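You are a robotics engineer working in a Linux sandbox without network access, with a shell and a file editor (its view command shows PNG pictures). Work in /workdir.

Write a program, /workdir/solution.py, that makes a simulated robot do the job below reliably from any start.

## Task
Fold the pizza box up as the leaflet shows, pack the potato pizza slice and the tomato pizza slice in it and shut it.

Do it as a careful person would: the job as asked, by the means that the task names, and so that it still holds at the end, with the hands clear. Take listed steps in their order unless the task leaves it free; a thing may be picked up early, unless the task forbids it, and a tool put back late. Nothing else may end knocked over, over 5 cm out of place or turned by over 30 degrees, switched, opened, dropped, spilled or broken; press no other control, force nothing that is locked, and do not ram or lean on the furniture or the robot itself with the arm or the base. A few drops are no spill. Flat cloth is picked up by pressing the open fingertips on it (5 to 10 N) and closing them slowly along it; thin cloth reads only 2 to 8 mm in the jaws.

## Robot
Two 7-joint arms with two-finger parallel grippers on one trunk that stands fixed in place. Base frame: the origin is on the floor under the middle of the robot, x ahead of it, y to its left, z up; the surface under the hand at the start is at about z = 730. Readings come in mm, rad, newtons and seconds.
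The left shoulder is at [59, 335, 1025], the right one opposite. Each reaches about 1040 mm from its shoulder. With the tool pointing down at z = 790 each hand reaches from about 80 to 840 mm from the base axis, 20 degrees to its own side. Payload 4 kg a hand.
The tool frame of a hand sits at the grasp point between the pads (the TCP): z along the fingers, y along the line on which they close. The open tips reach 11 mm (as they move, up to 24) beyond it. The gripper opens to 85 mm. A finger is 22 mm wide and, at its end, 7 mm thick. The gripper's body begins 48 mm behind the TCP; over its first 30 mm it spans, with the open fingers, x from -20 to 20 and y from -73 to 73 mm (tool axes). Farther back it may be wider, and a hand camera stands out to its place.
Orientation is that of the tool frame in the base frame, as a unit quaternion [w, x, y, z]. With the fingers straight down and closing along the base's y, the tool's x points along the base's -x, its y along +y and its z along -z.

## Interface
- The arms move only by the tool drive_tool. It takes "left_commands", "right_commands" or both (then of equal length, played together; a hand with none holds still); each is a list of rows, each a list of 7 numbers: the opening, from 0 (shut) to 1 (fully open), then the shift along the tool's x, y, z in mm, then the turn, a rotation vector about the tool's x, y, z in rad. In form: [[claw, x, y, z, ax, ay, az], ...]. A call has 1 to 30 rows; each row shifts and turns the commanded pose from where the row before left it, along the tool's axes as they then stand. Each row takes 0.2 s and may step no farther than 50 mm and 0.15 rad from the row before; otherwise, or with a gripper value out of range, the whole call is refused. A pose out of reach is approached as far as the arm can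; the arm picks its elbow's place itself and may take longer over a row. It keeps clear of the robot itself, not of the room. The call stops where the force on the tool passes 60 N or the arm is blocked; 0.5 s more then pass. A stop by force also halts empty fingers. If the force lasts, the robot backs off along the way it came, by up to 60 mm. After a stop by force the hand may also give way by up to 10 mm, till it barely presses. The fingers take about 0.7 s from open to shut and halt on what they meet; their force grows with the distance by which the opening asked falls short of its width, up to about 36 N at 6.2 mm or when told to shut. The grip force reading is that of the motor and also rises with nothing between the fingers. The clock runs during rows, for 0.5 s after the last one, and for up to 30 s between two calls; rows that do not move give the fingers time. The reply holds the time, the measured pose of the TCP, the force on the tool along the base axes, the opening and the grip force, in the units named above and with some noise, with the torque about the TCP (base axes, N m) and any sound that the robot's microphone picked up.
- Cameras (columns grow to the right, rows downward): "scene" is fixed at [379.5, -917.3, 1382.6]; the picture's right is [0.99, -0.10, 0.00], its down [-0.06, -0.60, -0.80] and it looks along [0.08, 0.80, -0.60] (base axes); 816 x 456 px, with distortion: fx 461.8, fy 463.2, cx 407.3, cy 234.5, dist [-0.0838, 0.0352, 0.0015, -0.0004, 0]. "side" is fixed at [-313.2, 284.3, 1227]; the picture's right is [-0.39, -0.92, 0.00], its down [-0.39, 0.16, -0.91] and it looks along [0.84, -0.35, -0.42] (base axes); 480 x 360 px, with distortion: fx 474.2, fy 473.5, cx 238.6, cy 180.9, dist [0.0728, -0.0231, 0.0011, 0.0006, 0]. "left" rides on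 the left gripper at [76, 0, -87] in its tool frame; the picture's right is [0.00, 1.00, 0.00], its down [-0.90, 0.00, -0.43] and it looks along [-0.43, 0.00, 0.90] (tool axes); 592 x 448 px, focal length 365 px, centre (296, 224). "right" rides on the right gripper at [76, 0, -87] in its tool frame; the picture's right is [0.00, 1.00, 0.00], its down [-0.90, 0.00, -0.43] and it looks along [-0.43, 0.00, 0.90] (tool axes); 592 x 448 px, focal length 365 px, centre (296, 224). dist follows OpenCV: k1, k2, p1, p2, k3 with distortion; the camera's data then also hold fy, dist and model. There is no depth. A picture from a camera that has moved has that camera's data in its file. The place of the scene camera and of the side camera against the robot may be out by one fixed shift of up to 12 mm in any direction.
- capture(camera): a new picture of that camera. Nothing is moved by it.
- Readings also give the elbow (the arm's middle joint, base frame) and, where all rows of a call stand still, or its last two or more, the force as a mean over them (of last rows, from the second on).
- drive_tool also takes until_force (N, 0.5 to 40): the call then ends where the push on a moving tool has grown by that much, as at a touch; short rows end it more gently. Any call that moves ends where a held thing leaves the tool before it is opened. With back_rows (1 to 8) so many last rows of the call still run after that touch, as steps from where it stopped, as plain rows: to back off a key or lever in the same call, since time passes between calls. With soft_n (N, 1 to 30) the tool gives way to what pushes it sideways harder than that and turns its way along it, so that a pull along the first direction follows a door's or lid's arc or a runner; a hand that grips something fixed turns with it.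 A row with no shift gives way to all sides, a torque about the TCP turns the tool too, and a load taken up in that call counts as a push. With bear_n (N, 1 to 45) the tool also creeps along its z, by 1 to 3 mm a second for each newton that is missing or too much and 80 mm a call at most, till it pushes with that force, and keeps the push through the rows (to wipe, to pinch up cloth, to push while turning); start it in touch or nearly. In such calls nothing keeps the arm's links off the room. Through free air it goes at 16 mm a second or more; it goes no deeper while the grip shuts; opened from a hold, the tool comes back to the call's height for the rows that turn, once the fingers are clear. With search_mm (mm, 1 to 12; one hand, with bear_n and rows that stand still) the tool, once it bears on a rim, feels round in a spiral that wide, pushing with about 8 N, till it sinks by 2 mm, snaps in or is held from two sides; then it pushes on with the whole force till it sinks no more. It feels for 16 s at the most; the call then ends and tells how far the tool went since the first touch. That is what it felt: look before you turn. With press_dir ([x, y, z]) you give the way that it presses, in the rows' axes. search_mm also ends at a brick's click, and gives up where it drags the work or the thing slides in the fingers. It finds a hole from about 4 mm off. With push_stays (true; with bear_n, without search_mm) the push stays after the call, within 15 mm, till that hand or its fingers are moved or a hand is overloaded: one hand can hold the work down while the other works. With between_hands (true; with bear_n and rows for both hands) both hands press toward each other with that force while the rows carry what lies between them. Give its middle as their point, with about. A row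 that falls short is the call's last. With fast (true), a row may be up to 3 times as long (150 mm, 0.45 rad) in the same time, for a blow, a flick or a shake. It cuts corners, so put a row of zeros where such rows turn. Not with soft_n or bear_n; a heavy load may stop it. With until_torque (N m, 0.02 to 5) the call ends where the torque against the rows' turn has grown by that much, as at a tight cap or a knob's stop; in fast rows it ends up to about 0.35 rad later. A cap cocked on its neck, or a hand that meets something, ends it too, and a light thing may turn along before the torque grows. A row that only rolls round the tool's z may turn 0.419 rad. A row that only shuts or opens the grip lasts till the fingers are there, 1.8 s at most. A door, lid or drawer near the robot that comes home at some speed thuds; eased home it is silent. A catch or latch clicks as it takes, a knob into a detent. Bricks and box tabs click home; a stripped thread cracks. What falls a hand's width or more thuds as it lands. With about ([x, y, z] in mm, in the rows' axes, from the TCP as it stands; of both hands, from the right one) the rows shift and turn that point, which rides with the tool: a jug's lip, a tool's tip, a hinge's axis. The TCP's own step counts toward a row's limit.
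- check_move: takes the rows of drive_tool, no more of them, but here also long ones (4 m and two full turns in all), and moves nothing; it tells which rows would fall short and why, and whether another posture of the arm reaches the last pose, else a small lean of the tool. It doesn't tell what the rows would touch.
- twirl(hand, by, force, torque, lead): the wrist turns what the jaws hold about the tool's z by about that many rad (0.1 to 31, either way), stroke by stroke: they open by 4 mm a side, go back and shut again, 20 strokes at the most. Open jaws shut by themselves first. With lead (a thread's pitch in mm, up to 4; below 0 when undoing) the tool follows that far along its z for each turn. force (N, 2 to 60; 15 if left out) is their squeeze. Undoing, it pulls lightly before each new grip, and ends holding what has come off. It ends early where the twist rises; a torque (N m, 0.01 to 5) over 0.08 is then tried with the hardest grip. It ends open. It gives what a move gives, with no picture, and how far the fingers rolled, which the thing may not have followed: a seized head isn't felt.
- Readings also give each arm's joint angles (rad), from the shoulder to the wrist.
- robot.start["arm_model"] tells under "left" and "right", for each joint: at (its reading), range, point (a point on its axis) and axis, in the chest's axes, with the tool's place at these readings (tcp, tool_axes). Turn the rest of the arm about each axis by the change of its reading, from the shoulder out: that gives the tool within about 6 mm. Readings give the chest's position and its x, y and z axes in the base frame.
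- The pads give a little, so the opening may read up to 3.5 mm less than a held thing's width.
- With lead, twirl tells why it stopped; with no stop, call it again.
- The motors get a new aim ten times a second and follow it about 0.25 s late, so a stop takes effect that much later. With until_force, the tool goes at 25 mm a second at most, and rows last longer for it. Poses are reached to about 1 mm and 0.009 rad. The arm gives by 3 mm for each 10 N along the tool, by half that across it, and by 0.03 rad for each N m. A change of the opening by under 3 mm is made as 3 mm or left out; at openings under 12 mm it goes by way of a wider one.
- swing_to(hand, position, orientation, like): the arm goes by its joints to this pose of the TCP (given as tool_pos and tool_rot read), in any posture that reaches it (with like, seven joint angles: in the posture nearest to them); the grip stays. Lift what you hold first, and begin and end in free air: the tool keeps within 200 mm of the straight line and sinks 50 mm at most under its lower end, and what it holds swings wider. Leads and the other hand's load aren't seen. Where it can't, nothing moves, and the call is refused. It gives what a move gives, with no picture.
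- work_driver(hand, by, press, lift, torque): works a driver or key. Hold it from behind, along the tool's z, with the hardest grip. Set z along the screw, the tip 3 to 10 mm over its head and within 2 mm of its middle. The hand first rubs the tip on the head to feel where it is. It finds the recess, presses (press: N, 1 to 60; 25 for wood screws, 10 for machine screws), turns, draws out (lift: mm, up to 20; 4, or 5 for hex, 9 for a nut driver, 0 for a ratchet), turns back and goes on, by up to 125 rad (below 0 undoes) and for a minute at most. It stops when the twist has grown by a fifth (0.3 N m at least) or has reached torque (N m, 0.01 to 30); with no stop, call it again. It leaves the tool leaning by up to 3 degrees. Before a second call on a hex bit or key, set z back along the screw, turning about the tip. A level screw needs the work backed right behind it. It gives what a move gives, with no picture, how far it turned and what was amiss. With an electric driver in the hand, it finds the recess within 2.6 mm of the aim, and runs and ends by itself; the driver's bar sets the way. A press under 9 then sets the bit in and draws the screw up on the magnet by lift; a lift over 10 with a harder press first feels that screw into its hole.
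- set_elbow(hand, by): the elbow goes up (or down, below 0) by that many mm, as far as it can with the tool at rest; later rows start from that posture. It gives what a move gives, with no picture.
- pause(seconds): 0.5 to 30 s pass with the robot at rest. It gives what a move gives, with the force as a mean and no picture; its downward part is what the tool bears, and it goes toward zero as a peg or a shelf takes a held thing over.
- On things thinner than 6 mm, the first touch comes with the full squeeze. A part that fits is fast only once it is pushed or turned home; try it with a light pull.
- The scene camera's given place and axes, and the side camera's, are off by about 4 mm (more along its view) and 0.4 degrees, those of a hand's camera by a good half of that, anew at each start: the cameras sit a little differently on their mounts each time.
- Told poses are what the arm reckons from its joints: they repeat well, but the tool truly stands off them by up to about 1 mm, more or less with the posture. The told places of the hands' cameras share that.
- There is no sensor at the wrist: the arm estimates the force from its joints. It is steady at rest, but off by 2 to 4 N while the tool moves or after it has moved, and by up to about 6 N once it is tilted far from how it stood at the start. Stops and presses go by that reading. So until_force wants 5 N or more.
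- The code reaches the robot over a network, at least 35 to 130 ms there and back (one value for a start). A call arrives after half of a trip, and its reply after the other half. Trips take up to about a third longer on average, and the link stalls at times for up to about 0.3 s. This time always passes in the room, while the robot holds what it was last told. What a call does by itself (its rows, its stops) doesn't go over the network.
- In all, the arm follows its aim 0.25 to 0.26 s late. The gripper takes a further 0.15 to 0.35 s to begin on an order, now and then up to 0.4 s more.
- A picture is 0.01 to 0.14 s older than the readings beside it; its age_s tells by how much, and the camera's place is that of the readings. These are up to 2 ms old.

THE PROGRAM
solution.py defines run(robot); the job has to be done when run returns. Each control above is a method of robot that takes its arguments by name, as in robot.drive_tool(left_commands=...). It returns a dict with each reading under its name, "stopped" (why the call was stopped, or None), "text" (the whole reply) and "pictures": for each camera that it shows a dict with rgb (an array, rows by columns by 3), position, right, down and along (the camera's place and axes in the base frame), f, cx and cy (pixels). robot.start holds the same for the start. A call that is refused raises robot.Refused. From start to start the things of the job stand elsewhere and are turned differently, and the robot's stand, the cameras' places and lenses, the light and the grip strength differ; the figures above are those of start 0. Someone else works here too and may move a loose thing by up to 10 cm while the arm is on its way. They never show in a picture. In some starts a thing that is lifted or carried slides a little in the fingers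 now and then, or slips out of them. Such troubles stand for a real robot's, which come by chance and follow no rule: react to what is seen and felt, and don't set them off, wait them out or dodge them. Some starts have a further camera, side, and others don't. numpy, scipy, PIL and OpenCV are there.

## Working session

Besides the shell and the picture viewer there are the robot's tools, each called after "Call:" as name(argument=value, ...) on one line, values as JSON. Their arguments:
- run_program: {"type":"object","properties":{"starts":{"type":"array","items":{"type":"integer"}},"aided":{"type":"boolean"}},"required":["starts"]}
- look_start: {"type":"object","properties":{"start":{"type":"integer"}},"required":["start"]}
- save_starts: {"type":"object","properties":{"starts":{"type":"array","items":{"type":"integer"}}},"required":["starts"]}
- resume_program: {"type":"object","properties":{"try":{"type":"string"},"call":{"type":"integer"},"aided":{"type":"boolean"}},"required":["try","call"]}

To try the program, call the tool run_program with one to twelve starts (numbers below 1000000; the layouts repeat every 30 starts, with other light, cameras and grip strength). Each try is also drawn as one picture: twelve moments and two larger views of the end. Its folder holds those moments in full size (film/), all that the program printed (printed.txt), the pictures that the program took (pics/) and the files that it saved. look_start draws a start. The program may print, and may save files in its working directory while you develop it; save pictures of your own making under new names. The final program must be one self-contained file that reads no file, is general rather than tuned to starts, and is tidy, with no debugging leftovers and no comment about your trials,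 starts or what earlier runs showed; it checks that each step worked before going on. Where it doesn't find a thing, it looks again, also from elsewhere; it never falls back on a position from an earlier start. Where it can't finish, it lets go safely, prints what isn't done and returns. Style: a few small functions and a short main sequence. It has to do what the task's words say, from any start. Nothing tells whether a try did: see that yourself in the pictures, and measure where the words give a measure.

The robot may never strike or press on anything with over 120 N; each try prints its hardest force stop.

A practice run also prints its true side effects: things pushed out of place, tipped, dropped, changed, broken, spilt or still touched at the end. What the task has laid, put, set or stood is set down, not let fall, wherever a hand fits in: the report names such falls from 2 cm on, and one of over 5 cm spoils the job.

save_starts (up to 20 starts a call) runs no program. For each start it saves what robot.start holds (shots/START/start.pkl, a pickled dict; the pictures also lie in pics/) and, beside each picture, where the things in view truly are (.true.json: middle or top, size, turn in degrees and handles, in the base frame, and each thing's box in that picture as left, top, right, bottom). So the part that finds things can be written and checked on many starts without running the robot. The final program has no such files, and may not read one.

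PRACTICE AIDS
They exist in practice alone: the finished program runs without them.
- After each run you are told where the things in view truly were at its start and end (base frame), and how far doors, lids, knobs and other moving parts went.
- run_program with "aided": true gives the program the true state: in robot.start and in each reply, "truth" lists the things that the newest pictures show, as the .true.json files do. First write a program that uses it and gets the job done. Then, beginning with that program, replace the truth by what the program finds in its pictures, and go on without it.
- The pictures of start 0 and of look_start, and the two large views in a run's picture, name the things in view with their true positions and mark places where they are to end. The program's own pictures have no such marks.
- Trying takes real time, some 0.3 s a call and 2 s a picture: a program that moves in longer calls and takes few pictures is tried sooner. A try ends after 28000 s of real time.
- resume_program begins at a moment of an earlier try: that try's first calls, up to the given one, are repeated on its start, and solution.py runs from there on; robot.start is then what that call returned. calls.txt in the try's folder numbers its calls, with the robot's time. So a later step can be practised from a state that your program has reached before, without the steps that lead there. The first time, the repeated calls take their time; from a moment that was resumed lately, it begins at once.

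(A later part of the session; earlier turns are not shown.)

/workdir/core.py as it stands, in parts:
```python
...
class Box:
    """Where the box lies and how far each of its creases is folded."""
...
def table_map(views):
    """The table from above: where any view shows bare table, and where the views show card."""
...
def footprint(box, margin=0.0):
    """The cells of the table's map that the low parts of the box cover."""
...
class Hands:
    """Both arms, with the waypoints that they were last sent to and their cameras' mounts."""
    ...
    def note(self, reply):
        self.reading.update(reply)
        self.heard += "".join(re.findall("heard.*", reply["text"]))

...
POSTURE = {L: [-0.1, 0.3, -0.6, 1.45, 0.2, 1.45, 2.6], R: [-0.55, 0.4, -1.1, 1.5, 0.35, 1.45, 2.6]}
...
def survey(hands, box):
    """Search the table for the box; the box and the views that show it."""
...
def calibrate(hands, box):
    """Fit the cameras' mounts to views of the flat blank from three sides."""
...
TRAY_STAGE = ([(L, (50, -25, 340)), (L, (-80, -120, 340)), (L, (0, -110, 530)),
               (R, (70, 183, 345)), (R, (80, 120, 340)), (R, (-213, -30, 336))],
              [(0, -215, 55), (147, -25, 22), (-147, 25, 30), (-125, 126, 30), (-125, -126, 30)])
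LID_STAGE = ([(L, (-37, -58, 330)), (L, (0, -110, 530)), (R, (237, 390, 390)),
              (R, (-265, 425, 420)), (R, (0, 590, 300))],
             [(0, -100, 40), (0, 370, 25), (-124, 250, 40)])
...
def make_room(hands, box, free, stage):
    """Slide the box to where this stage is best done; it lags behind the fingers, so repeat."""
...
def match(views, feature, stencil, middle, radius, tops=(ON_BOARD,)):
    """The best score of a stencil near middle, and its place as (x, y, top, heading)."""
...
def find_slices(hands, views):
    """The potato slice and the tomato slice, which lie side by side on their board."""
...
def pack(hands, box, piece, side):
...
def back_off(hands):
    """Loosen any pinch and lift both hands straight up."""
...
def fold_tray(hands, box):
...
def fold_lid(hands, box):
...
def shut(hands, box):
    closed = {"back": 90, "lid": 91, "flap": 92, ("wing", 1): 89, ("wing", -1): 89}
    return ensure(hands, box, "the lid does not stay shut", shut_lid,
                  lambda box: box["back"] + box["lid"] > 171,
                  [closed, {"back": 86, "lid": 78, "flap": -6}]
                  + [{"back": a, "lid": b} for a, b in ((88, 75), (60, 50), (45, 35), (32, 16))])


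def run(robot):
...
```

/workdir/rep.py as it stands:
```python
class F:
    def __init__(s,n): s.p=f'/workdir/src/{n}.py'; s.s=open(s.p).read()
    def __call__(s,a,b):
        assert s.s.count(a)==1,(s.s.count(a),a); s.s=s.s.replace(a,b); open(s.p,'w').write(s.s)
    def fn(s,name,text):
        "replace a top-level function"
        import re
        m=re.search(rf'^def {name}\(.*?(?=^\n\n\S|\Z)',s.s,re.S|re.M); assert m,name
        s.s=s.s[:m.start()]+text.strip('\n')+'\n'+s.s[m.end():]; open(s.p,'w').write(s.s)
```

```bash
cd /workdir; cut -c1-170 runs/055*/log.txt
```

```text
resumed /workdir/runs/052_start11/state.pkl
[544] from_near:1 L(-179,-460,189) e(-1,2,-1) F(1,1,1) w68.0 | 1,-0,1 s-=89 s+=89 e--=90 e+-=90 e-+=88 e++=87 front=90 top=80 inner=99 back=27 lid=15 w-=82 w+=82 flap=60
== find pic 1 call 2 0.64 pot at 650,270,28,75 err 6,-3,-8,2
[550] pick:3 L(-178,-457,54) w68.0 | 1,-0,1
== find pic 2 call 4 0.58 pot at 650,268,28,75 err 8,-3,-8,2
[553] pick:8 L(-176,-455,14) w68.0 | 1,-0,1
[555] pick:10 L(-176,-454,15) w53.1 g0.3 | 1,-0,1
[557] pick:10 L(-176,-455,15) w49.6 g0.9 | 1,-0,1
[559] pick:10 L(-176,-455,15) w45.6 g2.8 | 1,-0,1
[560] pick:11 L(-176,-454,76) w45.1 g2.8 | 1,-0,1
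[565] carry:4 L(36,2,77) w45.1 g3.5 | 1,-0,1
== watch same
[566] set_down:3 L(35,4,76) w45.1 g3.8 | 1,-0,1
[568] set_down:7 L(35,3,29) w45.1 g3.8 | 1,-0,1
[569] set_down:7 L(35,3,16) w45.1 g3.0 | 1,-0,1
[570] set_down:7 L(35,3,12) w45.1 g3.0 | 1,-0,1
[573] set_down:9 L(35,3,130) w57.1 g0.0 | 1,-0,1
[574] go_to_vie:10 L(-0,-110,200) R(-1,198,370) e(-1,-2,0) F(-0,-0,-1) | 1,-0,1
== inspect call 19 pic 5 real 1019 at 445,-174,176 sup 234 err 1,-0,1 :: front=91/90 top=85/80 inner=95/99 back=28/27 lid=15/15 flap=59/60 s+=89/89 w+=83/82 e++=86/87 e+-
[576] from_near:1 L(36,4,189) w68.0 | 1,-0,1
== find pic 6 call 21 0.67 pot at 408,-171,22,90 err 4,-2,-5,3
[583] from_near:1 L(-100,-487,190) e(-3,0,0) F(3,2,0) w68.0 | 1,-0,1
== find pic 7 call 23 0.42 tom at 566,300,28,246 err 4,-3,-8,-2
[588] pick:3 L(-91,-482,54) w68.0 | 1,-0,1
== find pic 8 call 25 0.62 tom at 572,302,34,69 err 0,2,-2,1
[591] pick:8 L(-97,-483,20) w68.0 | 1,-0,1
[593] pick:10 L(-96,-483,21) w53.1 g0.1 | 1,-0,1
[594] pick:10 L(-98,-482,21) w48.7 g1.3 | 1,-0,1
   ! stopped in row 5 (left hand): the held thing left the tool
[597] pick:10 L(-97,-483,21) w46.8 g1.6 | 1,-0,1
[599] pick:11 L(-97,-483,76) w46.8 g1.0 | 1,-0,1
[604] carry:4 L(-37,3,78) e(-2,-0,2) F(2,1,-1) w46.8 g1.3 | 1,-0,1
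== watch same
[605] set_down:3 L(-36,2,77) w46.8 g1.4 | 1,-0,1
[608] set_down:7 L(-35,3,30) w46.8 g1.9 | 1,-0,1
[609] set_down:7 L(-35,4,17) w46.8 g1.7 | 1,-0,1
[610] set_down:7 L(-35,4,12) w46.8 g1.2 | 1,-0,1
[612] set_down:9 L(-35,3,130) w57.5 g0.2 | 1,-0,1
[615] go_to_vie:10 L(-0,-109,200) R(-1,200,370) | 1,-0,1
== inspect call 41 pic 11 real 1086 at 445,-174,176 sup 226 err 1,-0,1 :: front=91/90 top=85/80 inner=95/99 back=28/27 lid=15/15 flap=59/60 s+=89/89 w+=82/82 e++=86/87 e+
[617] from_near:1 L(-34,3,190) w68.0 | 1,-0,1
== find pic 12 call 43 0.62 tom at 481,-181,22,87 err 1,3,-5,0
[625] lower_lid:4 L(-1,-115,38) w39.9 R(-0,279,107) | 1,-0,1
[626] lower_lid:7 L(0,-104,37) w39.9 R(0,265,123) | 1,-0,1
[634] lower_lid:9 R(1,46,79) | 1,-1,1 e++=90 back=90 lid=58 w-=87 w+=87
[637] lower_lid:11 R(0,68,57) w77.3 | 1,-1,1 lid=56
[638] lower_lid:13 R(0,66,55) w74.3 | 1,-1,1 lid=62
[640] tuck_flap:12 L(-1,-135,99) w39.9 | 1,-2,1
[644] tuck_flap:13 L(0,-80,97) w39.9 | 1,-2,1 flap=108
[645] tuck_flap:16 L(1,-82,88) w39.9 R(0,66,53) w74.3 | 1,-1,1 back=88 lid=69 flap=103
[646] tuck_flap:16 L(1,-84,82) w39.9 R(0,65,52) w72.9 | 1,-1,1 lid=71
[647] tuck_flap:16 L(1,-85,75) w39.9 R(0,65,51) e(0,1,2) F(-1,1,4) w72.9 | 1,-1,1 lid=74
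[648] tuck_flap:16 L(1,-86,68) w39.9 R(0,64,50) w72.9 | 1,-1,1 lid=76
[649] tuck_flap:16 L(1,-87,60) w39.9 R(0,63,49) e(0,0,2) F(0,2,5) w70.8 | 1,-1,1 lid=79
[650] tuck_flap:16 L(1,-87,56) w39.9 R(0,64,48) e(0,1,3) F(0,2,7) w71.2 | 1,-1,1 lid=81
[651] tuck_flap:16 L(1,-88,55) w39.9 R(0,63,47) e(-0,1,4) F(0,1,9) w69.9 | 1,-1,1 lid=84 flap=100
[652] tuck_flap:16 L(0,-88,55) w39.9 R(-0,62,47) e(-0,-1,5) F(0,1,11) w69.9 | 1,-1,1
[655] tuck_flap:17 L(1,-134,112) w39.9 | 1,-1,1 e-+=91 lid=89 flap=90
[656] shut_lid:5 L(-0,-65,75) w39.9 | 1,-1,1
[658] shut_lid:6 L(-0,-65,51) w39.9 | 1,-1,1 lid=94 flap=86
[660] shut_lid:8 R(-0,86,133) w80.0 | 1,-1,1
[663] shut_lid:9 L(1,-65,125) w39.9 | 1,-1,1
[666] go_to_vie:10 L(-1,-110,200) R(-0,202,370) | 1,-1,1
== inspect call 67 pic 14 real 1178 at 445,-174,177 sup 135 err 1,-1,0 :: front=92/90 top=85/80 inner=95/99 back=94/88 lid=91/94 flap=92/86 s+=90/90 w+=89/88 e++=86/90 e+
END s-=90 s+=90 e--=90 e+-=90 e-+=90 e++=90 front=90 top=80 inner=99 back=88 lid=94 w-=88 w+=88 flap=86
```

```bash
cd /workdir && python3 - <<'E'
from rep import F
m=F('f_main')
m.fn('run','''def run(robot):
    hands = Hands(robot)
    todo = ["fold the tray", "fold the lid", "pack the potato slice", "pack the tomato slice",
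            "shut the box"]
    try:
        box, views = survey(hands, Box(0, 0, 0))
        free = table_map(views)[0] | footprint(box, 10)
        slices = find_slices(hands, views)
        box = fold_tray(hands, calibrate(hands, make_room(hands, box, free, TRAY_STAGE)))
        todo.pop(0)
        box = fold_lid(hands, make_room(hands, box, free, LID_STAGE))
        todo.pop(0)
        for piece, side in zip(slices, (1, -1)):
            box = pack(hands, box, piece, side)
            todo.pop(0)
        shut(hands, box)
    except (Trouble, robot.Refused) as trouble:
        back_off(hands)
        print(f"Stopped: {trouble}. Not done: {', '.join(todo)}.")
''')
c=F('c2_look')
c('''            hands.note(hands.robot.swing_to(hand=hand, position=position.tolist(),
                                            orientation=[0, 0, 1, 0], like=POSTURE[hand]))
''','''            with suppress(hands.robot.Refused):
                hands.note(hands.robot.swing_to(hand=hand, position=position.tolist(),
                                                orientation=[0, 0, 1, 0], like=POSTURE[hand]))
''')
E
./build; cat > sm <<'E'
#!/bin/bash
# short summary of runs
for d in runs/$1*; do echo "## $d $(cat $d/printed.txt | head -3)"; python3 - $d <<'P'
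import sys,re
out=[];last=''
for l in open(sys.argv[1]+'/log.txt'):
    l=l.rstrip()
    m=re.match(r'\[(\d+)\] (\w+):',l)
    if m:
        n=m.group(2)
        if n in ('slide','raise_sid','fold_ears','crease_in','raise_fro','roll_inne','seat_tabs','raise_bac','fold_wing','fold_flap','pick','set_down','lower_lid','tuck_flap','shut_lid','back_off','sweeps','lift_wall','pry') and n!=last: out.append(n[:7]); last=n
        j=re.search(r'(\w)\([^|]*J7 (\S+)',l)
        if j and abs(float(j.group(2)))>3.02: out.append('J7')
    elif l.startswith('== inspect') or l.startswith('== calib'):
        m=re.search(r'call (\d+).* err (\S+)',l); out.append(f'<{m.group(1)}>'); last=''
        bad=[t for t in re.findall(r'(\S+)=(-?\d+)/(-?\d+)',l.split('::')[1]) if abs(int(t[1])-int(t[2]))>9]
        e=[abs(int(v)) for v in m.group(2).split(',')]
        if bad or max(e)>3: out.append('{'+m.group(2)+' '+' '.join(f'{a}={b}/{c}' for a,b,c in bad)+'}')
    elif l.startswith('== find'): out.append('f'+re.sub(r'.*call \d+ (\S+) (\w+) at \S+ err',r'\1',l).replace(' ',':'))
    elif l.startswith('== watch') and 'same' not in l: out.append(l)
    elif l.startswith('   !'):
        if 'left the tool' in l: out.append('!h')
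        elif 'heard' in l and 'stopped' not in l and 'OOR' not in l: out.append('('+l.split('heard: ')[1]+')')
        else: out.append('!!'+l[5:110])
    elif l.startswith(('END','Trace','  File')) or 'Error' in l: out.append('\n'+l)
print(' '.join(out))
P
done
E
chmod +x sm; ./sm 052_start2
```

```text
1253 core.py
## runs/052_start2 
sweeps slide <24> slide <32> slide <40> slide <48> <57> raise_s lift_wa pry lift_wa <72> raise_s lift_wa pry lift_wa <89> fold_ea <101> fold_ea <113> crease_ lift_wa pry lift_wa crease_ <132> raise_f roll_in seat_ta !h !h <163> slide <171> raise_b pry raise_b <189> fold_wi <202> fold_wi <215> fold_fl <226> f0.77:0,-1,-2,2 pick f0.66:0,-1,-2,2 !h !h set_dow !h <246> f0.61:1,-2,-5,2 f0.75:0,0,-2,1 pick f0.74:0,0,-2,1 set_dow <266> f0.68:2,-1,-5,-1 shut_li <289> {1,0,-1 flap=67/86} 
END s-=90 s+=90 e--=90 e+-=90 e-+=90 e++=90 front=90 top=83 inner=96 back=88 lid=94 w-=88 w+=88 flap=86
```

Call:
run_program(starts=[33,50,55,42,44,35], aided=true)

```text
start 33: the program ran to its end; ended at 556 s after 255 calls; force stops 0; side effects: none; picture: runs/056_start33/film.png
truly, at the start (base frame, mm): pizza box middle [418.0, -243.0, 731.0], turned -167.0 degrees; potato pizza slice middle [481.0, 109.0, 754.0], turned 98.0 degrees; pizza box inside top [419.0, -244.0, 733.0], turned -167.0 degrees; tomato pizza slice middle [471.0, 198.0, 754.0], turned 93.0 degrees; pizza box left side middle [527.0, -218.0, 731.0], turned to 0.0 degrees (shut 90.0, open 0.0); pizza box back wall middle [444.0, -356.0, 731.0], turned to -0.0 degrees (shut 90.0, open 0.0); pizza box left back ear middle [553.0, -331.0, 731.0], turned to 0.0 degrees (shut 90.0, open 0.0); small serving board middle [476.0, 154.0, 736.0], turned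 96.0 degrees; pizza box front wall middle [393.0, -129.0, 731.0], turned to -0.0 degrees (shut 90.0, open 0.0); pizza box left front ear middle [501.0, -103.0, 731.0], turned to -0.0 degrees (shut 90.0, open 0.0); pizza box right side middle [310.0, -267.0, 731.0], turned to 0.0 degrees (shut 90.0, open 0.0); pizza box wall top middle [387.0, -101.0, 731.0], turned to -0.0 degrees (shut 90.0, open 0.0); pizza box right back ear middle [335.0, -380.0, 731.0], turned to 0.0 degrees (shut 90.0, open 0.0); pizza box lid middle [469.0, -465.0, 731.0], turned to 0.0 degrees (shut 90.0, open 0.0); pizza box left lid wing middle [568.0, -446.0, 731.0], turned to 0.0 degrees (shut 90.0, open 0.0); pizza box inner wall middle [380.0, -74.0, 731.0], turned to 0.0 degrees (shut 90.0, open 0.0)
truly, at the end (base frame, mm): pizza box middle [434.0, -176.0, 731.0], turned 180.0 degrees; potato pizza slice middle [481.0, 109.0, 754.0], turned 98.0 degrees; pizza box inside top [434.0, -178.0, 733.0], turned 180.0 degrees; tomato pizza slice middle [471.0, 198.0, 754.0], turned 93.0 degrees; pizza box lid flap middle [433.0, -435.0, 907.0], turned to -18.5 degrees (shut 90.0, open 0.0); pizza box left lid wing middle [518.0, -350.0, 844.0], turned to 82.5 degrees (shut 90.0, open 0.0); pizza box lid middle [433.0, -362.0, 829.0], turned to 12.1 degrees (shut 90.0, open 0.0); pizza box right lid wing middle [332.0, -364.0, 832.0], turned to 0.5 degrees (shut 90.0, open 0.0); small serving board middle [476.0, 154.0, 736.0], turned 96.0 degrees; pizza box left back ear middle [492.0, -266.0, 757.0], turned to 88.2 degrees (shut 90.0, open 0.0); pizza box back wall middle [433.0, -288.0, 747.0], turned to 38.3 degrees (shut 90.0, open 0.0); pizza box right back ear middle [374.0, -265.0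, 757.0], turned to 88.1 degrees (shut 90.0, open 0.0)
truly, parts that move: pizza box left side turns from 90 (shut) to 0 (open) degrees: 0 at the start, 0 to 142.3 on the way, 88.7 at the end; pizza box back wall turns from 90 (shut) to 0 (open) degrees: -0 at the start, -1.2 to 90.5 on the way, 38.3 at the end; pizza box left back ear turns from 90 (shut) to 0 (open) degrees: 0 at the start, -15.4 to 162.2 on the way, 88.2 at the end; pizza box front wall turns from 90 (shut) to 0 (open) degrees: -0 at the start, -0.3 to 90.7 on the way, 89.5 at the end; pizza box left front ear turns from 90 (shut) to 0 (open) degrees: -0 at the start, -15.4 to 159.2 on the way, 89.6 at the end; pizza box right side turns from 90 (shut) to 0 (open) degrees: 0 at the start, 0 to 141.8 on the way, 88.7 at the end; pizza box wall top turns from 90 (shut) to 0 (open) degrees: -0 at the start, -1.1 to 82.2 on the way, 80.6 at the end; pizza box right back ear turns from 90 (shut) to 0 (open) degrees: 0 at the start, -14.5 to 163.1 on the way, 88.1 at the end
Stopped: the box is nowhere to be seen. Not done: fold the lid, pack the potato slice, pack the tomato slice, shut the box.

start 50: the program ran to its end; ended at 185 s after 111 calls; force stops 0; side effects: none; picture: runs/056_start50/film.png
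truly, at the start (base frame, mm): pizza box middle [463.0, -88.0, 731.0], turned -167.0 degrees; potato pizza slice middle [658.0, 297.0, 754.0], turned -145.0 degrees; pizza box inside top [463.0, -90.0, 733.0], turned -167.0 degrees; tomato pizza slice middle [582.0, 249.0, 754.0], turned -150.0 degrees; small serving board middle [620.0, 273.0, 736.0], turned -147.0 degrees; pizza box back wall middle [489.0, -202.0, 731.0], turned to -0.0 degrees (shut 90.0, open 0.0); pizza box left back ear middle [598.0, -177.0, 731.0], turned to 0.0 degrees (shut 90.0, open 0.0); pizza box left side middle [572.0, -63.0, 731.0], turned to 0.0 degrees (shut 90.0, open 0.0); pizza box lid middle [514.0, -311.0, 731.0], turned to 0.0 degrees (shut 90.0, open 0.0); pizza box right back ear middle [380.0, -226.0, 731.0], turned to 0.0 degrees (shut 90.0, open 0.0); pizza box left lid wing middle [613.0, -291.0, 731.0], turned to 0.0 degrees (shut 90.0, open 0.0); pizza box right side middle [354.0, -113.0, 731.0], turned to 0.0 degrees (shut 90.0, open 0.0); pizza box right lid wing middle [415.0, -336.0, 731.0], turned to 0.0 degrees (shut 90.0, open 0.0); pizza box left front ear middle [546.0, 51.0, 731.0], turned to -0.0 degrees (shut 90.0, open 0.0); pizza box inner wall middle [425.0, 81.0, 731.0], turned to 0.0 degrees (shut 90.0, open 0.0); pizza box leaflet middle [813.0, -159.0, 863.0], turned -95.0 degrees
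truly, at the end (base frame, mm): pizza box middle [467.0, -93.0, 731.0], turned -179.0 degrees; potato pizza slice middle [658.0, 297.0, 754.0], turned -145.0 degrees; pizza box inside top [467.0, -95.0, 733.0], turned -179.0 degrees; tomato pizza slice middle [582.0, 249.0, 754.0], turned -150.0 degrees; pizza box front wall middle [464.0, 24.0, 732.0], turned to 0.3 degrees (shut 90.0, open 0.0); pizza box back wall middle [469.0, -210.0, 732.0], turned to 0.0 degrees (shut 90.0, open 0.0); pizza box wall top middle [463.0, 52.0, 732.0], turned to -0.0 degrees (shut 90.0, open 0.0); pizza box inner wall middle [463.0, 80.0, 732.0], turned to -0.0 degrees (shut 90.0, open 0.0); pizza box lid middle [472.0, -321.0, 732.0], turned to -0.0 degrees (shut 90.0, open 0.0); pizza box right front ear middle [353.0, 22.0, 732.0], turned to 0.0 degrees (shut 90.0, open 0.0); pizza box right back ear middle [358.0, -212.0, 732.0], turned to 0.2 degrees (shut 90.0, open 0.0); pizza box left front ear middle [576.0, 27.0, 732.0], turned to 0.0 degrees (shut 90.0, open 0.0); pizza box left back ear middle [581.0, -207.0, 732.0], turned to 0.5 degrees (shut 90.0, open 0.0); pizza box right lid wing middle [370.0, -327.0, 732.0], turned to 0.3 degrees (shut 90.0, open 0.0); pizza box left lid wing middle [573.0, -322.0, 732.0], turned to 0.2 degrees (shut 90.0, open 0.0); pizza box right side middle [355.0, -96.0, 732.0], turned to 0.1 degrees (shut 90.0, open 0.0)
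truly, parts that move: pizza box back wall turns from 90 (shut) to 0 (open) degrees: -0 at the start, -0 to 0.2 on the way, 0 at the end; pizza box left back ear turns from 90 (shut) to 0 (open) degrees: 0 at the start, 0 to 0.5 on the way, 0.5 at the end; pizza box left side turns from 90 (shut) to 0 (open) degrees: 0 at the start, 0 to 0.3 on the way, 0.3 at the end; pizza box lid turns from 90 (shut) to 0 (open) degrees: 0 at the start, -0.2 to 0 on the way, -0 at the end; pizza box right back ear turns from 90 (shut) to 0 (open) degrees: 0 at the start, 0 to 0.2 on the way, 0.2 at the end; pizza box left lid wing turns from 90 (shut) to 0 (open) degrees: 0 at the start, 0 to 0.2 on the way, 0.2 at the end; pizza box right side turns from 90 (shut) to 0 (open) degrees: 0 at the start, 0 to 0.3 on the way, 0.1 at the end; pizza box right lid wing turns from 90 (shut) to 0 (open) degrees: 0 at the start, 0 to 0.3 on the way, 0.3 at the end
Stopped: a side is not up. Not done: fold the tray, fold the lid, pack the potato slice, pack the tomato slice, shut the box.

start 55: the program ran to its end; ended at 597 s after 282 calls; force stops 0; side effects: none; picture: runs/056_start55/film.png
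truly, at the start (base frame, mm): pizza box middle [415.0, -196.0, 731.0], turned 170.0 degrees; potato pizza slice middle [382.0, 163.0, 754.0], turned 102.0 degrees; pizza box inside top [414.0, -197.0, 733.0], turned 170.0 degrees; tomato pizza slice middle [367.0, 252.0, 754.0], turned 97.0 degrees; pizza box leaflet middle [701.0, -183.0, 863.0], turned -91.0 degrees; pizza box left front ear middle [544.0, -99.0, 731.0], turned to -0.0 degrees (shut 90.0, open 0.0); pizza box left side middle [525.0, -214.0, 731.0], turned to 0.0 degrees (shut 90.0, open 0.0); pizza box front wall middle [434.0, -81.0, 731.0], turned to -0.0 degrees (shut 90.0, open 0.0); pizza box wall top middle [439.0, -53.0, 731.0], turned to -0.0 degrees (shut 90.0, open 0.0); pizza box inner wall middle [444.0, -25.0, 731.0], turned to 0.0 degrees (shut 90.0, open 0.0); pizza box left back ear middle [505.0, -329.0, 731.0], turned to 0.0 degrees (shut 90.0, open 0.0); pizza box back wall middle [395.0, -311.0, 731.0], turned to -0.0 degrees (shut 90.0, open 0.0); pizza box right front ear middle [324.0, -61.0, 731.0], turned to -0.0 degrees (shut 90.0, open 0.0); pizza box right side middle [304.0, -177.0, 731.0], turned to 0.0 degrees (shut 90.0, open 0.0); small serving board middle [375.0, 207.0, 736.0], turned 100.0 degrees; pizza box right back ear middle [285.0, -291.0, 731.0], turned to 0.0 degrees (shut 90.0, open 0.0)
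truly, at the end (base frame, mm): pizza box middle [435.0, -214.0, 731.0], turned 174.0 degrees; potato pizza slice middle [401.0, -214.0, 745.0], turned 174.0 degrees; pizza box inside top [435.0, -215.0, 733.0], turned 174.0 degrees; tomato pizza slice middle [470.0, -223.0, 745.0], turned 174.0 degrees; pizza box wall top middle [445.0, -126.0, 782.0], turned to 77.9 degrees (shut 90.0, open 0.0); pizza box inner wall middle [445.0, -130.0, 758.0], turned to 101.1 degrees (shut 90.0, open 0.0); pizza box front wall middle [445.0, -123.0, 757.0], turned to 89.6 degrees (shut 90.0, open 0.0); pizza box lid flap middle [444.0, -134.0, 754.0], turned to 85.2 degrees (shut 90.0, open 0.0); pizza box right front ear middle [388.0, -120.0, 757.0], turned to 89.6 degrees (shut 90.0, open 0.0); pizza box left front ear middle [502.0, -132.0, 757.0], turned to 89.6 degrees (shut 90.0, open 0.0); pizza box lid middle [435.0, -221.0, 778.0], turned to 94.5 degrees (shut 90.0, open 0.0); pizza box right lid wing middle [353.0, -209.0, 759.0], turned to 87.9 degrees (shut 90.0, open 0.0); pizza box left lid wing middle [517.0, -227.0, 759.0], turned to 87.9 degrees (shut 90.0, open 0.0); pizza box right side middle [349.0, -204.0, 757.0], turned to 89.6 degrees (shut 90.0, open 0.0); pizza box left side middle [522.0, -223.0, 757.0], turned to 89.6 degrees (shut 90.0, open 0.0); pizza box back wall middle [425.0, -306.0, 757.0], turned to 87.6 degrees (shut 90.0, open 0.0)
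truly, parts that move: pizza box left front ear turns from 90 (shut) to 0 (open) degrees: -0 at the start, -15.8 to 161.2 on the way, 89.6 at the end; pizza box left side turns from 90 (shut) to 0 (open) degrees: 0 at the start, 0 to 142.3 on the way, 89.6 at the end; pizza box front wall turns from 90 (shut) to 0 (open) degrees: -0 at the start, -0.2 to 90.6 on the way, 89.6 at the end; pizza box wall top turns from 90 (shut) to 0 (open) degrees: -0 at the start, -0.7 to 80.4 on the way, 77.9 at the end; pizza box inner wall turns from 90 (shut) to 0 (open) degrees: 0 at the start, 0 to 154.4 on the way, 101.1 at the end; pizza box left back ear turns from 90 (shut) to 0 (open) degrees: 0 at the start, -15.8 to 161.7 on the way, 89.8 at the end; pizza box back wall turns from 90 (shut) to 0 (open) degrees: -0 at the start, -1.1 to 90.6 on the way, 87.6 at the end; pizza box right front ear turns from 90 (shut) to 0 (open) degrees: -0 at the start, -16.4 to 163.8 on the way, 89.6 at the end

start 42: the program ran to its end; ended at 699 s after 308 calls; force stops 0; side effects: none; picture: runs/056_start42/film.png
truly, at the start (base frame, mm): pizza box middle [425.0, -170.0, 731.0], turned 174.0 degrees; potato pizza slice middle [445.0, 90.0, 754.0], turned 99.0 degrees; pizza box inside top [425.0, -172.0, 733.0], turned 174.0 degrees; tomato pizza slice middle [433.0, 180.0, 754.0], turned 94.0 degrees; pizza box leaflet middle [696.0, -244.0, 863.0], turned -82.0 degrees; pizza box left back ear middle [525.0, -297.0, 731.0], turned to 0.0 degrees (shut 90.0, open 0.0); pizza box back wall middle [414.0, -286.0, 731.0], turned to -0.0 degrees (shut 90.0, open 0.0); pizza box left side middle [537.0, -181.0, 731.0], turned to 0.0 degrees (shut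 90.0, open 0.0); small serving board middle [439.0, 135.0, 736.0], turned 97.0 degrees; pizza box left lid wing middle [504.0, -411.0, 731.0], turned to 0.0 degrees (shut 90.0, open 0.0); pizza box lid middle [403.0, -397.0, 731.0], turned to 0.0 degrees (shut 90.0, open 0.0); pizza box right back ear middle [303.0, -275.0, 731.0], turned to 0.0 degrees (shut 90.0, open 0.0); pizza box right side middle [314.0, -159.0, 731.0], turned to 0.0 degrees (shut 90.0, open 0.0); pizza box inner wall middle [442.0, 2.0, 731.0], turned to 0.0 degrees (shut 90.0, open 0.0); pizza box left front ear middle [548.0, -64.0, 731.0], turned to -0.0 degrees (shut 90.0, open 0.0); pizza box front wall middle [437.0, -54.0, 731.0], turned to -0.0 degrees (shut 90.0, open 0.0)
truly, at the end (base frame, mm): pizza box middle [405.0, -265.0, 731.0], turned 174.0 degrees; potato pizza slice middle [445.0, 90.0, 754.0], turned 99.0 degrees; pizza box inside top [405.0, -266.0, 733.0], turned 174.0 degrees; tomato pizza slice middle [433.0, 180.0, 754.0], turned 94.0 degrees; pizza box lid flap middle [380.0, -524.0, 905.0], turned to -18.0 degrees (shut 90.0, open 0.0); pizza box left lid wing middle [473.0, -446.0, 843.0], turned to 82.8 degrees (shut 90.0, open 0.0); pizza box lid middle [387.0, -451.0, 828.0], turned to 11.8 degrees (shut 90.0, open 0.0); pizza box right lid wing middle [286.0, -443.0, 831.0], turned to 0.4 degrees (shut 90.0, open 0.0); pizza box left back ear middle [455.0, -358.0, 757.0], turned to 90.3 degrees (shut 90.0, open 0.0); pizza box back wall middle [395.0, -375.0, 747.0], turned to 37.9 degrees (shut 90.0, open 0.0); pizza box right back ear middle [338.0, -348.0, 757.0], turned to 87.8 degrees (shut 90.0, open 0.0); pizza box left side middle [492.0, -273.0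, 757.0], turned to 89.0 degrees (shut 90.0, open 0.0); small serving board middle [439.0, 135.0, 736.0], turned 97.0 degrees; pizza box leaflet middle [700.0, -244.0, 863.0], turned -82.0 degrees; pizza box wall top middle [414.0, -176.0, 782.0], turned to 86.3 degrees (shut 90.0, open 0.0); pizza box right side middle [319.0, -256.0, 757.0], turned to 89.0 degrees (shut 90.0, open 0.0)
truly, parts that move: pizza box left back ear turns from 90 (shut) to 0 (open) degrees: 0 at the start, -16.7 to 164.5 on the way, 90.3 at the end; pizza box back wall turns from 90 (shut) to 0 (open) degrees: -0 at the start, -1.6 to 90.6 on the way, 37.9 at the end; pizza box left side turns from 90 (shut) to 0 (open) degrees: 0 at the start, 0 to 142.6 on the way, 89 at the end; pizza box left lid wing turns from 90 (shut) to 0 (open) degrees: 0 at the start, 0 to 145.2 on the way, 82.8 at the end; pizza box lid turns from 90 (shut) to 0 (open) degrees: 0 at the start, -0.2 to 42.8 on the way, 11.8 at the end; pizza box right back ear turns from 90 (shut) to 0 (open) degrees: 0 at the start, -12.4 to 161.8 on the way, 87.8 at the end; pizza box right side turns from 90 (shut) to 0 (open) degrees: 0 at the start, 0 to 140.9 on the way, 89 at the end; pizza box inner wall turns from 90 (shut) to 0 (open) degrees: 0 at the start, 0 to 149.5 on the way, 92.8 at the end
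Stopped: the box does not look as it should. Not done: fold the lid, pack the potato slice, pack the tomato slice, shut the box.

start 44: the program ran to its end; ended at 711 s after 322 calls; force stops 0; side effects: none; picture: runs/056_start44/film.png
truly, at the start (base frame, mm): pizza box middle [449.0, -344.0, 731.0], turned 168.0 degrees; potato pizza slice middle [447.0, 23.0, 754.0], turned 51.0 degrees; pizza box inside top [449.0, -346.0, 733.0], turned 168.0 degrees; tomato pizza slice middle [506.0, 91.0, 754.0], turned 46.0 degrees; small serving board middle [476.0, 57.0, 736.0], turned 49.0 degrees; pizza box left back ear middle [534.0, -481.0, 731.0], turned to 0.0 degrees (shut 90.0, open 0.0); pizza box left lid wing middle [500.0, -592.0, 731.0], turned to 0.0 degrees (shut 90.0, open 0.0); pizza box back wall middle [425.0, -458.0, 731.0], turned to -0.0 degrees (shut 90.0, open 0.0); pizza box lid middle [401.0, -567.0, 731.0], turned to 0.0 degrees (shut 90.0, open 0.0); pizza box leaflet middle [725.0, -362.0, 863.0], turned -101.0 degrees; pizza box left side middle [558.0, -367.0, 731.0], turned to 0.0 degrees (shut 90.0, open 0.0); pizza box inner wall middle [485.0, -175.0, 731.0], turned to 0.0 degrees (shut 90.0, open 0.0); pizza box lid flap middle [379.0, -672.0, 731.0], turned to 0.0 degrees (shut 90.0, open 0.0); pizza box wall top middle [479.0, -202.0, 731.0], turned to -0.0 degrees (shut 90.0, open 0.0); pizza box right lid wing middle [301.0, -549.0, 731.0], turned to 0.0 degrees (shut 90.0, open 0.0); pizza box right back ear middle [316.0, -435.0, 731.0], turned to 0.0 degrees (shut 90.0, open 0.0)
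truly, at the end (base frame, mm): pizza box middle [423.0, -170.0, 731.0], turned 175.0 degrees; potato pizza slice middle [388.0, -168.0, 745.0], turned 175.0 degrees; pizza box inside top [423.0, -172.0, 733.0], turned 175.0 degrees; tomato pizza slice middle [458.0, -180.0, 745.0], turned 175.0 degrees; pizza box lid flap middle [405.0, -370.0, 936.0], turned to 58.1 degrees (shut 90.0, open 0.0); pizza box left lid wing middle [494.0, -332.0, 854.0], turned to 79.3 degrees (shut 90.0, open 0.0); pizza box lid middle [407.0, -339.0, 842.0], turned to 18.4 degrees (shut 90.0, open 0.0); pizza box right lid wing middle [324.0, -316.0, 854.0], turned to 79.2 degrees (shut 90.0, open 0.0); pizza box left back ear middle [474.0, -265.0, 757.0], turned to 87.5 degrees (shut 90.0, open 0.0); pizza box back wall middle [413.0, -280.0, 749.0], turned to 43.1 degrees (shut 90.0, open 0.0); pizza box leaflet middle [725.0, -362.0, 863.0], turned -101.0 degrees; pizza box right back ear middle [356.0, -254.0, 757.0], turned to 88.5 degrees (shut 90.0, open 0.0); small serving board middle [476.0, 57.0, 736.0], turned 49.0 degrees; pizza box left side middle [510.0, -179.0, 757.0], turned to 89.0 degrees (shut 90.0, open 0.0); pizza box wall top middle [431.0, -82.0, 782.0], turned to 87.2 degrees (shut 90.0, open 0.0); pizza box right side middle [337.0, -162.0, 757.0], turned to 89.0 degrees (shut 90.0, open 0.0)
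truly, parts that move: pizza box left back ear turns from 90 (shut) to 0 (open) degrees: 0 at the start, -16.6 to 163.2 on the way, 87.5 at the end; pizza box left lid wing turns from 90 (shut) to 0 (open) degrees: 0 at the start, 0 to 143.4 on the way, 79.3 at the end; pizza box back wall turns from 90 (shut) to 0 (open) degrees: -0 at the start, -1.2 to 90.8 on the way, 43.1 at the end; pizza box lid turns from 90 (shut) to 0 (open) degrees: 0 at the start, -0.1 to 42.9 on the way, 18.4 at the end; pizza box left side turns from 90 (shut) to 0 (open) degrees: 0 at the start, 0 to 142.6 on the way, 89 at the end; pizza box inner wall turns from 90 (shut) to 0 (open) degrees: 0 at the start, 0 to 150.5 on the way, 92 at the end; pizza box lid flap turns from 90 (shut) to 0 (open) degrees: 0 at the start, -22.7 to 108.3 on the way, 58.1 at the end; pizza box wall top turns from 90 (shut) to 0 (open) degrees: -0 at the start, -0.3 to 90.4 on the way, 87.2 at the end
Stopped: the box does not look as it should. Not done: shut the box.

start 35: the program ran to its end; ended at 443 s after 202 calls; force stops 0; side effects: none; picture: runs/056_start35/film.png
truly, at the start (base frame, mm): pizza box middle [438.0, -254.0, 731.0], turned 144.0 degrees; potato pizza slice middle [558.0, 90.0, 754.0], turned -56.0 degrees; pizza box inside top [437.0, -255.0, 733.0], turned 144.0 degrees; tomato pizza slice middle [606.0, 14.0, 754.0], turned -61.0 degrees; pizza box left side middle [529.0, -319.0, 731.0], turned to -0.0 degrees (shut 90.0, open 0.0); pizza box left back ear middle [461.0, -413.0, 731.0], turned to 0.0 degrees (shut 90.0, open 0.0); small serving board middle [582.0, 52.0, 736.0], turned -58.0 degrees; pizza box back wall middle [370.0,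 -349.0, 731.0], turned to -0.0 degrees (shut 90.0, open 0.0); pizza box left front ear middle [597.0, -223.0, 731.0], turned to -0.0 degrees (shut 90.0, open 0.0); pizza box front wall middle [506.0, -159.0, 731.0], turned to -0.0 degrees (shut 90.0, open 0.0); pizza box wall top middle [522.0, -136.0, 731.0], turned to -0.0 degrees (shut 90.0, open 0.0); pizza box left lid wing middle [386.0, -502.0, 731.0], turned to 0.0 degrees (shut 90.0, open 0.0); pizza box right side middle [347.0, -189.0, 731.0], turned to 0.0 degrees (shut 90.0, open 0.0); pizza box lid middle [305.0, -440.0, 731.0], turned to 0.0 degrees (shut 90.0, open 0.0); pizza box inner wall middle [538.0, -113.0, 731.0], turned to 0.0 degrees (shut 90.0, open 0.0); pizza box right back ear middle [279.0, -284.0, 731.0], turned to 0.0 degrees (shut 90.0, open 0.0)
truly, at the end (base frame, mm): pizza box middle [615.0, 675.0, 62.0], turned -37.0 degrees; potato pizza slice middle [558.0, 90.0, 754.0], turned -56.0 degrees; tomato pizza slice middle [606.0, 14.0, 754.0], turned -61.0 degrees
truly, parts that move: pizza box left side turns from 90 (shut) to 0 (open) degrees: -0 at the start, -0 to 142.3 on the way, 87.9 at the end; pizza box left back ear turns from 90 (shut) to 0 (open) degrees: 0 at the start, -15.9 to 162.6 on the way, 85.9 at the end; pizza box back wall turns from 90 (shut) to 0 (open) degrees: -0 at the start, -6.5 to 0.2 on the way, -6.5 at the end; pizza box left front ear turns from 90 (shut) to 0 (open) degrees: -0 at the start, -15.9 to 160.3 on the way, 90 at the end; pizza box front wall turns from 90 (shut) to 0 (open) degrees: -0 at the start, -0.2 to 90.6 on the way, 90.5 at the end; pizza box wall top turns from 90 (shut) to 0 (open) degrees: -0 at the start, -0.9 to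 69.6 on the way, 59.9 at the end; pizza box left lid wing turns from 90 (shut) to 0 (open) degrees: 0 at the start, 0 to 0.6 on the way, 0.3 at the end; pizza box right side turns from 90 (shut) to 0 (open) degrees: 0 at the start, 0 to 142.7 on the way, 87.9 at the end
Stopped: the box is nowhere to be seen. Not done: fold the tray, fold the lid, pack the potato slice, pack the tomato slice, shut the box.
```

```bash
cd /workdir; ./sm 056
```

```text
## runs/056_start33 Stopped: the box is nowhere to be seen. Not done: fold the lid, pack the potato slice, pack the tomato slice, shut the box.
sweeps slide <24> slide <32> <41> raise_s lift_wa pry lift_wa <56> raise_s lift_wa pry lift_wa <71> raise_s lift_wa pry lift_wa <88> fold_ea <100> fold_ea !h <113> crease_ lift_wa pry lift_wa crease_ <132> raise_f roll_in seat_ta !h (click, click) <162> slide <170> slide <178> raise_b pry raise_b <196> fold_wi sweeps back_of 
END s-=89 s+=89 e--=90 e+-=90 e-+=88 e++=88 front=90 top=81 inner=98 back=38 lid=12 w-=82 w+=0 flap=-18
## runs/056_start35 Stopped: the box is nowhere to be seen. Not done: fold the tray, fold the lid, pack the potato slice, pack the tomato slice, shut the box.
sweeps slide <24> slide <32> slide <40> <49> raise_s lift_wa pry lift_wa <64> raise_s lift_wa pry lift_wa <81> fold_ea !h <94> fold_ea <106> crease_ lift_wa pry lift_wa crease_ <125> raise_f roll_in seat_ta !h sweeps !!the left upper arm leant on something, up to 7 N !!the left upper arm leant on something, up to 6 N !!the left upper arm leant on something, up to 8 N !!the left upper arm leant on something, up to 7 N (thud, thud, thud) back_of 
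END s-=88 s+=88 e--=90 e+-=90 e-+=86 e++=87 front=90 top=60 inner=120 back=-6 lid=-5 w-=0 w+=0 flap=-1
## runs/056_start42 Stopped: the box does not look as it should. Not done: fold the lid, pack the potato slice, pack the tomato slice, shut the box.
sweeps slide <24> slide sweeps <51> <60> raise_s lift_wa pry lift_wa <75> raise_s lift_wa pry lift_wa <92> fold_ea <104> fold_ea <116> crease_ lift_wa pry lift_wa crease_ <135> raise_f roll_in seat_ta !h <165> slide <173> slide <181> raise_b pry raise_b <199> fold_wi sweeps !!left hand OOR: row 12 (row 12: joint 6, 7 at its end ; short by 22.0 mm and 0.07 rad) right hand OOR: row !!right hand OOR: row 1 (row 1: the arm would meet the other arm; short by 1.0 mm and 0.122 rad) J7 !!left hand OOR: row 1 (row 1: joint 6, 7 at its end ; short by 18.0 mm and 0.0 rad) J7 back_of 
END s-=89 s+=89 e--=90 e+-=90 e-+=90 e++=88 front=89 top=86 inner=93 back=38 lid=12 w-=83 w+=0 flap=-18
## runs/056_start44 Stopped: the box does not look as it should. Not done: shut the box.
sweeps slide <24> slide <32> <41> raise_s lift_wa pry lift_wa <56> raise_s lift_wa pry lift_wa <73> fold_ea <85> fold_ea <97> crease_ lift_wa pry lift_wa crease_ <116> raise_f roll_in seat_ta !h !h <147> slide <155> slide <163> raise_b pry raise_b <181> fold_wi <194> fold_wi J7 <207> fold_fl <218> f0.66:3,-2,-8,0 pick f0.50:5,-2,-8,-3 set_dow <237> f0.50:3,-2,-5,-1 f0.68:-1,1,-2,-1 pick f0.63:-1,1,-2,-1 set_dow <258> f0.64:-1,0,1,-1 lower_l tuck_fl shut_li sweeps !!right hand OOR: row 13 (row 13: joint 6, 7 at its end ; short by 10.0 mm and 0.017 rad) !!left hand OOR: row 2 (row 2: the arm would meet the other arm; short by 0.0 mm and 0.14 rad) !!left hand OOR: row 1 (row 1: the arm would meet the other arm; short by 0.0 mm and 0.14 rad) J7 J7 J7 back_of 
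END s-=89 s+=89 e--=90 e+-=90 e-+=88 e++=88 front=89 top=87 inner=92 back=43 lid=18 w-=79 w+=79 flap=58
## runs/056_start50 Stopped: a side is not up. Not done: fold the tray, fold the lid, pack the potato slice, pack the tomato slice, shut the box.
sweeps slide <24> slide <32> slide <40> <49> raise_s lift_wa pry lift_wa <64> raise_s lift_wa pry lift_wa <79> raise_s lift_wa pry lift_wa <94> raise_s lift_wa pry lift_wa <109> back_of 
END s-=0 s+=0 e--=0 e+-=0 e-+=0 e++=0 front=0 top=-0 inner=-0 back=0 lid=-0 w-=0 w+=0 flap=0
## runs/056_start55 
sweeps slide <24> <33> raise_s lift_wa pry lift_wa <48> raise_s lift_wa pry lift_wa <63> raise_s lift_wa pry lift_wa <80> fold_ea <92> fold_ea <104> crease_ lift_wa pry lift_wa crease_ <123> raise_f !h roll_in seat_ta (click, click) <153> slide <161> raise_b pry raise_b <179> fold_wi <192> fold_wi <205> fold_fl <216> f0.83:-0,-1,-2,0 pick f0.71:-2,1,-2,0 set_dow !h <235> f0.71:1,1,-5,0 f0.61:-3,0,-2,-1 pick f0.79:-3,0,-2,-1 set_dow <256> f0.73:-0,1,-5,0 lower_l tuck_fl !h shut_li <282> {2,0,-0 flap=68/85} 
END s-=90 s+=90 e--=90 e+-=90 e-+=90 e++=90 front=90 top=78 inner=101 back=88 lid=94 w-=88 w+=88 flap=85
```

```bash
cd /workdir && echo 50; sed -n '/calibrate call/,/call 79/p' runs/056_start50/log.txt | cut -c1-150; echo 33; sed -n '/calibrate call/,/call 88/p' runs/056_start33/log.txt | grep -E 'pry|press|lift_wall|==' | cut -c1-150; echo 55;  sed -n '/calibrate call/,/call 80/p' runs/056_start55/log.txt | grep -E 'pry|press|lift_wall|==' | cut -c1-150
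```

```text
50
== calibrate call 49 pic 20 real 139 at 463,-92,182 sup 421 err -1,1,-0 :: j7 -2.2 -1.8
[68] anchor:8 R(1,25,13) | -1,1,-0
[69] anchor:9 R(1,26,9) e(1,1,7) F(4,-1,18) | -1,1,-0
   press right F(-1,0,32)
[74] raise_sid:7 L(141,-25,150) | -1,1,-0
[76] lift_wall:2 L(157,26,4) | -1,1,-0
[78] pry:5 L(147,25,1) e(9,-0,2) F(15,0,8) | -1,1,-0
[79] pry:6 L(147,25,1) e(9,-0,-2) F(14,3,0) | -1,1,-0
[83] pry:8 L(123,25,36) | -4,0,-0
[84] lift_wall:4 L(162,25,22) | -4,0,-0
[85] push_over:5 L(161,-26,22) | -4,0,-0
[89] push_over:6 L(64,-25,19) | -4,0,-0
[91] push_over:9 L(128,-25,100) | -4,0,-0
[94] go_to_vie:10 L(-0,-109,201) R(1,128,203) e(0,-2,3) F(1,1,-1) | -1,1,-0
== inspect call 64 pic 22 real 201 at 463,-92,182 sup 165 err -1,1,-0 :: j7 -2.2 -1.8
[96] anchor:8 R(-0,25,13) | -1,1,-0
[98] anchor:9 R(-1,25,9) e(-0,-0,7) F(4,1,16) | -1,1,-0
   press right F(-0,0,31)
[102] raise_sid:7 L(141,-26,149) | -1,1,-0
[104] lift_wall:2 L(158,26,5) | -1,1,-0
[106] pry:5 L(147,26,1) e(9,1,2) F(15,-2,9) | -1,1,-0
[107] pry:6 L(147,26,1) e(9,1,-2) F(14,0,2) | -1,1,-0
[111] pry:8 L(122,24,35) | -3,1,-0
[112] lift_wall:4 L(162,24,22) | -3,1,-0
[114] push_over:5 L(161,-25,22) | -3,1,-0
[118] push_over:6 L(64,-25,20) | -3,1,-0
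[120] push_over:9 L(128,-25,100) | -3,1,-0
[123] go_to_vie:10 L(0,-110,201) R(2,129,202) e(2,-1,2) F(0,-0,0) | -1,1,-0
== inspect call 79 pic 24 real 261 at 464,-92,182 sup 166 err 0,1,0 :: j7 -2.2 -1.8
33
== calibrate call 41 pic 18 real 115 at 438,-240,180 sup 435 err -1,1,-0 :: j7 -2.3 -1.4
   press right F(0,-1,34)
[67] lift_wall:2 L(157,27,4) | -1,1,-0
[69] pry:5 L(147,25,0) e(10,-0,2) F(12,-4,6) | -1,1,-0
[70] pry:6 L(147,25,0) e(10,-0,-2) F(12,-1,1) | -1,1,-0
[74] pry:8 L(123,24,35) | -2,1,-0
[75] lift_wall:4 L(161,24,21) | -2,1,-0
== inspect call 56 pic 20 real 178 at 438,-240,180 sup 177 err -1,1,0 :: j7 -2.3 -1.5
   press right F(1,-1,31)
[98] lift_wall:2 L(157,25,4) | -1,1,0
[100] pry:5 L(147,26,0) e(10,1,2) F(13,-3,7) | -1,1,0
[101] pry:6 L(147,26,1) e(9,1,-2) F(13,-0,1) | -1,1,0
[105] pry:8 L(132,25,36) e(9,0,0) F(12,-2,4) | -2,1,0 s+=46
[106] lift_wall:4 L(161,25,22) | -2,1,0 s+=19
== inspect call 71 pic 22 real 239 at 438,-240,180 sup 155 err -0,1,0 :: s+=73/73 j7 -2.3 -1.5
   press left F(-7,9,31)
[133] lift_wall:2 R(-158,-24,4) | -2,3,0
[135] pry:5 R(-148,-23,2) e(-10,2,3) F(-16,-2,-0) | -0,4,-1
[136] pry:6 R(-147,-23,4) e(-9,2,2) F(-16,-1,-1) | -0,5,-1 s-=4
[140] pry:8 R(-129,-23,40) e(-6,2,4) F(-9,2,6) | -0,5,-1 s-=52
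[142] lift_wall:4 R(-161,-25,22) | -0,5,-1 s-=22
== inspect call 88 pic 24 real 320 at 438,-242,179 sup 131 err -1,1,-0 :: s+=73/73 s-=74/73 j7 -2.4 -1.5
55
== calibrate call 33 pic 16 real 96 at 425,-192,173 sup 467 err 1,1,0 :: j7 -2.1 -1.7
   press right F(3,-1,31)
[59] lift_wall:2 L(158,25,5) | 1,1,0
[62] pry:5 L(147,26,1) e(10,1,2) F(14,-2,7) | 1,1,0
[62] pry:6 L(147,26,1) e(9,1,-2) F(13,2,1) | 1,1,0
[66] pry:8 L(123,25,37) | -0,1,0
[68] lift_wall:4 L(161,24,22) | -0,1,0
== inspect call 48 pic 18 real 164 at 424,-192,173 sup 181 err 1,1,0 :: j7 -2.2 -1.8
   press right F(-1,-2,32)
[89] lift_wall:2 L(157,25,5) | -0,0,0
[91] pry:5 L(147,26,0) e(9,1,2) F(12,-2,8) | -0,0,0
[92] pry:6 L(147,26,1) e(9,1,-2) F(10,1,1) | -0,0,0
[96] pry:8 L(132,25,33) e(10,-0,-2) F(11,-0,2) | -2,-0,0 s+=42
[97] lift_wall:4 L(162,24,21) | -2,-0,0 s+=17
== inspect call 63 pic 20 real 230 at 425,-192,172 sup 165 err 0,1,1 :: s+=74/73 e++=0/-3 e+-=0/-3 j7 -2.2 -1.7
   press left F(-9,11,32)
[125] lift_wall:2 R(-158,-26,3) | -2,3,-0
[127] pry:5 R(-148,-24,1) e(-10,1,3) F(-15,-3,0) | -1,3,-0
[128] pry:6 R(-148,-24,5) e(-10,1,2) F(-15,-2,-0) | -1,3,-0 s-=5
[132] pry:8 R(-129,-24,40) e(-6,1,4) F(-8,0,5) | -1,4,-0 s-=53
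[133] lift_wall:4 R(-161,-25,22) | -1,4,-0 s-=23
== inspect call 80 pic 22 real 317 at 427,-194,172 sup 127 err -0,1,-0 :: s+=74/73 e++=0/-3 e+-=0/-3 s-=74/74 j7 -2.2 -1.8
```

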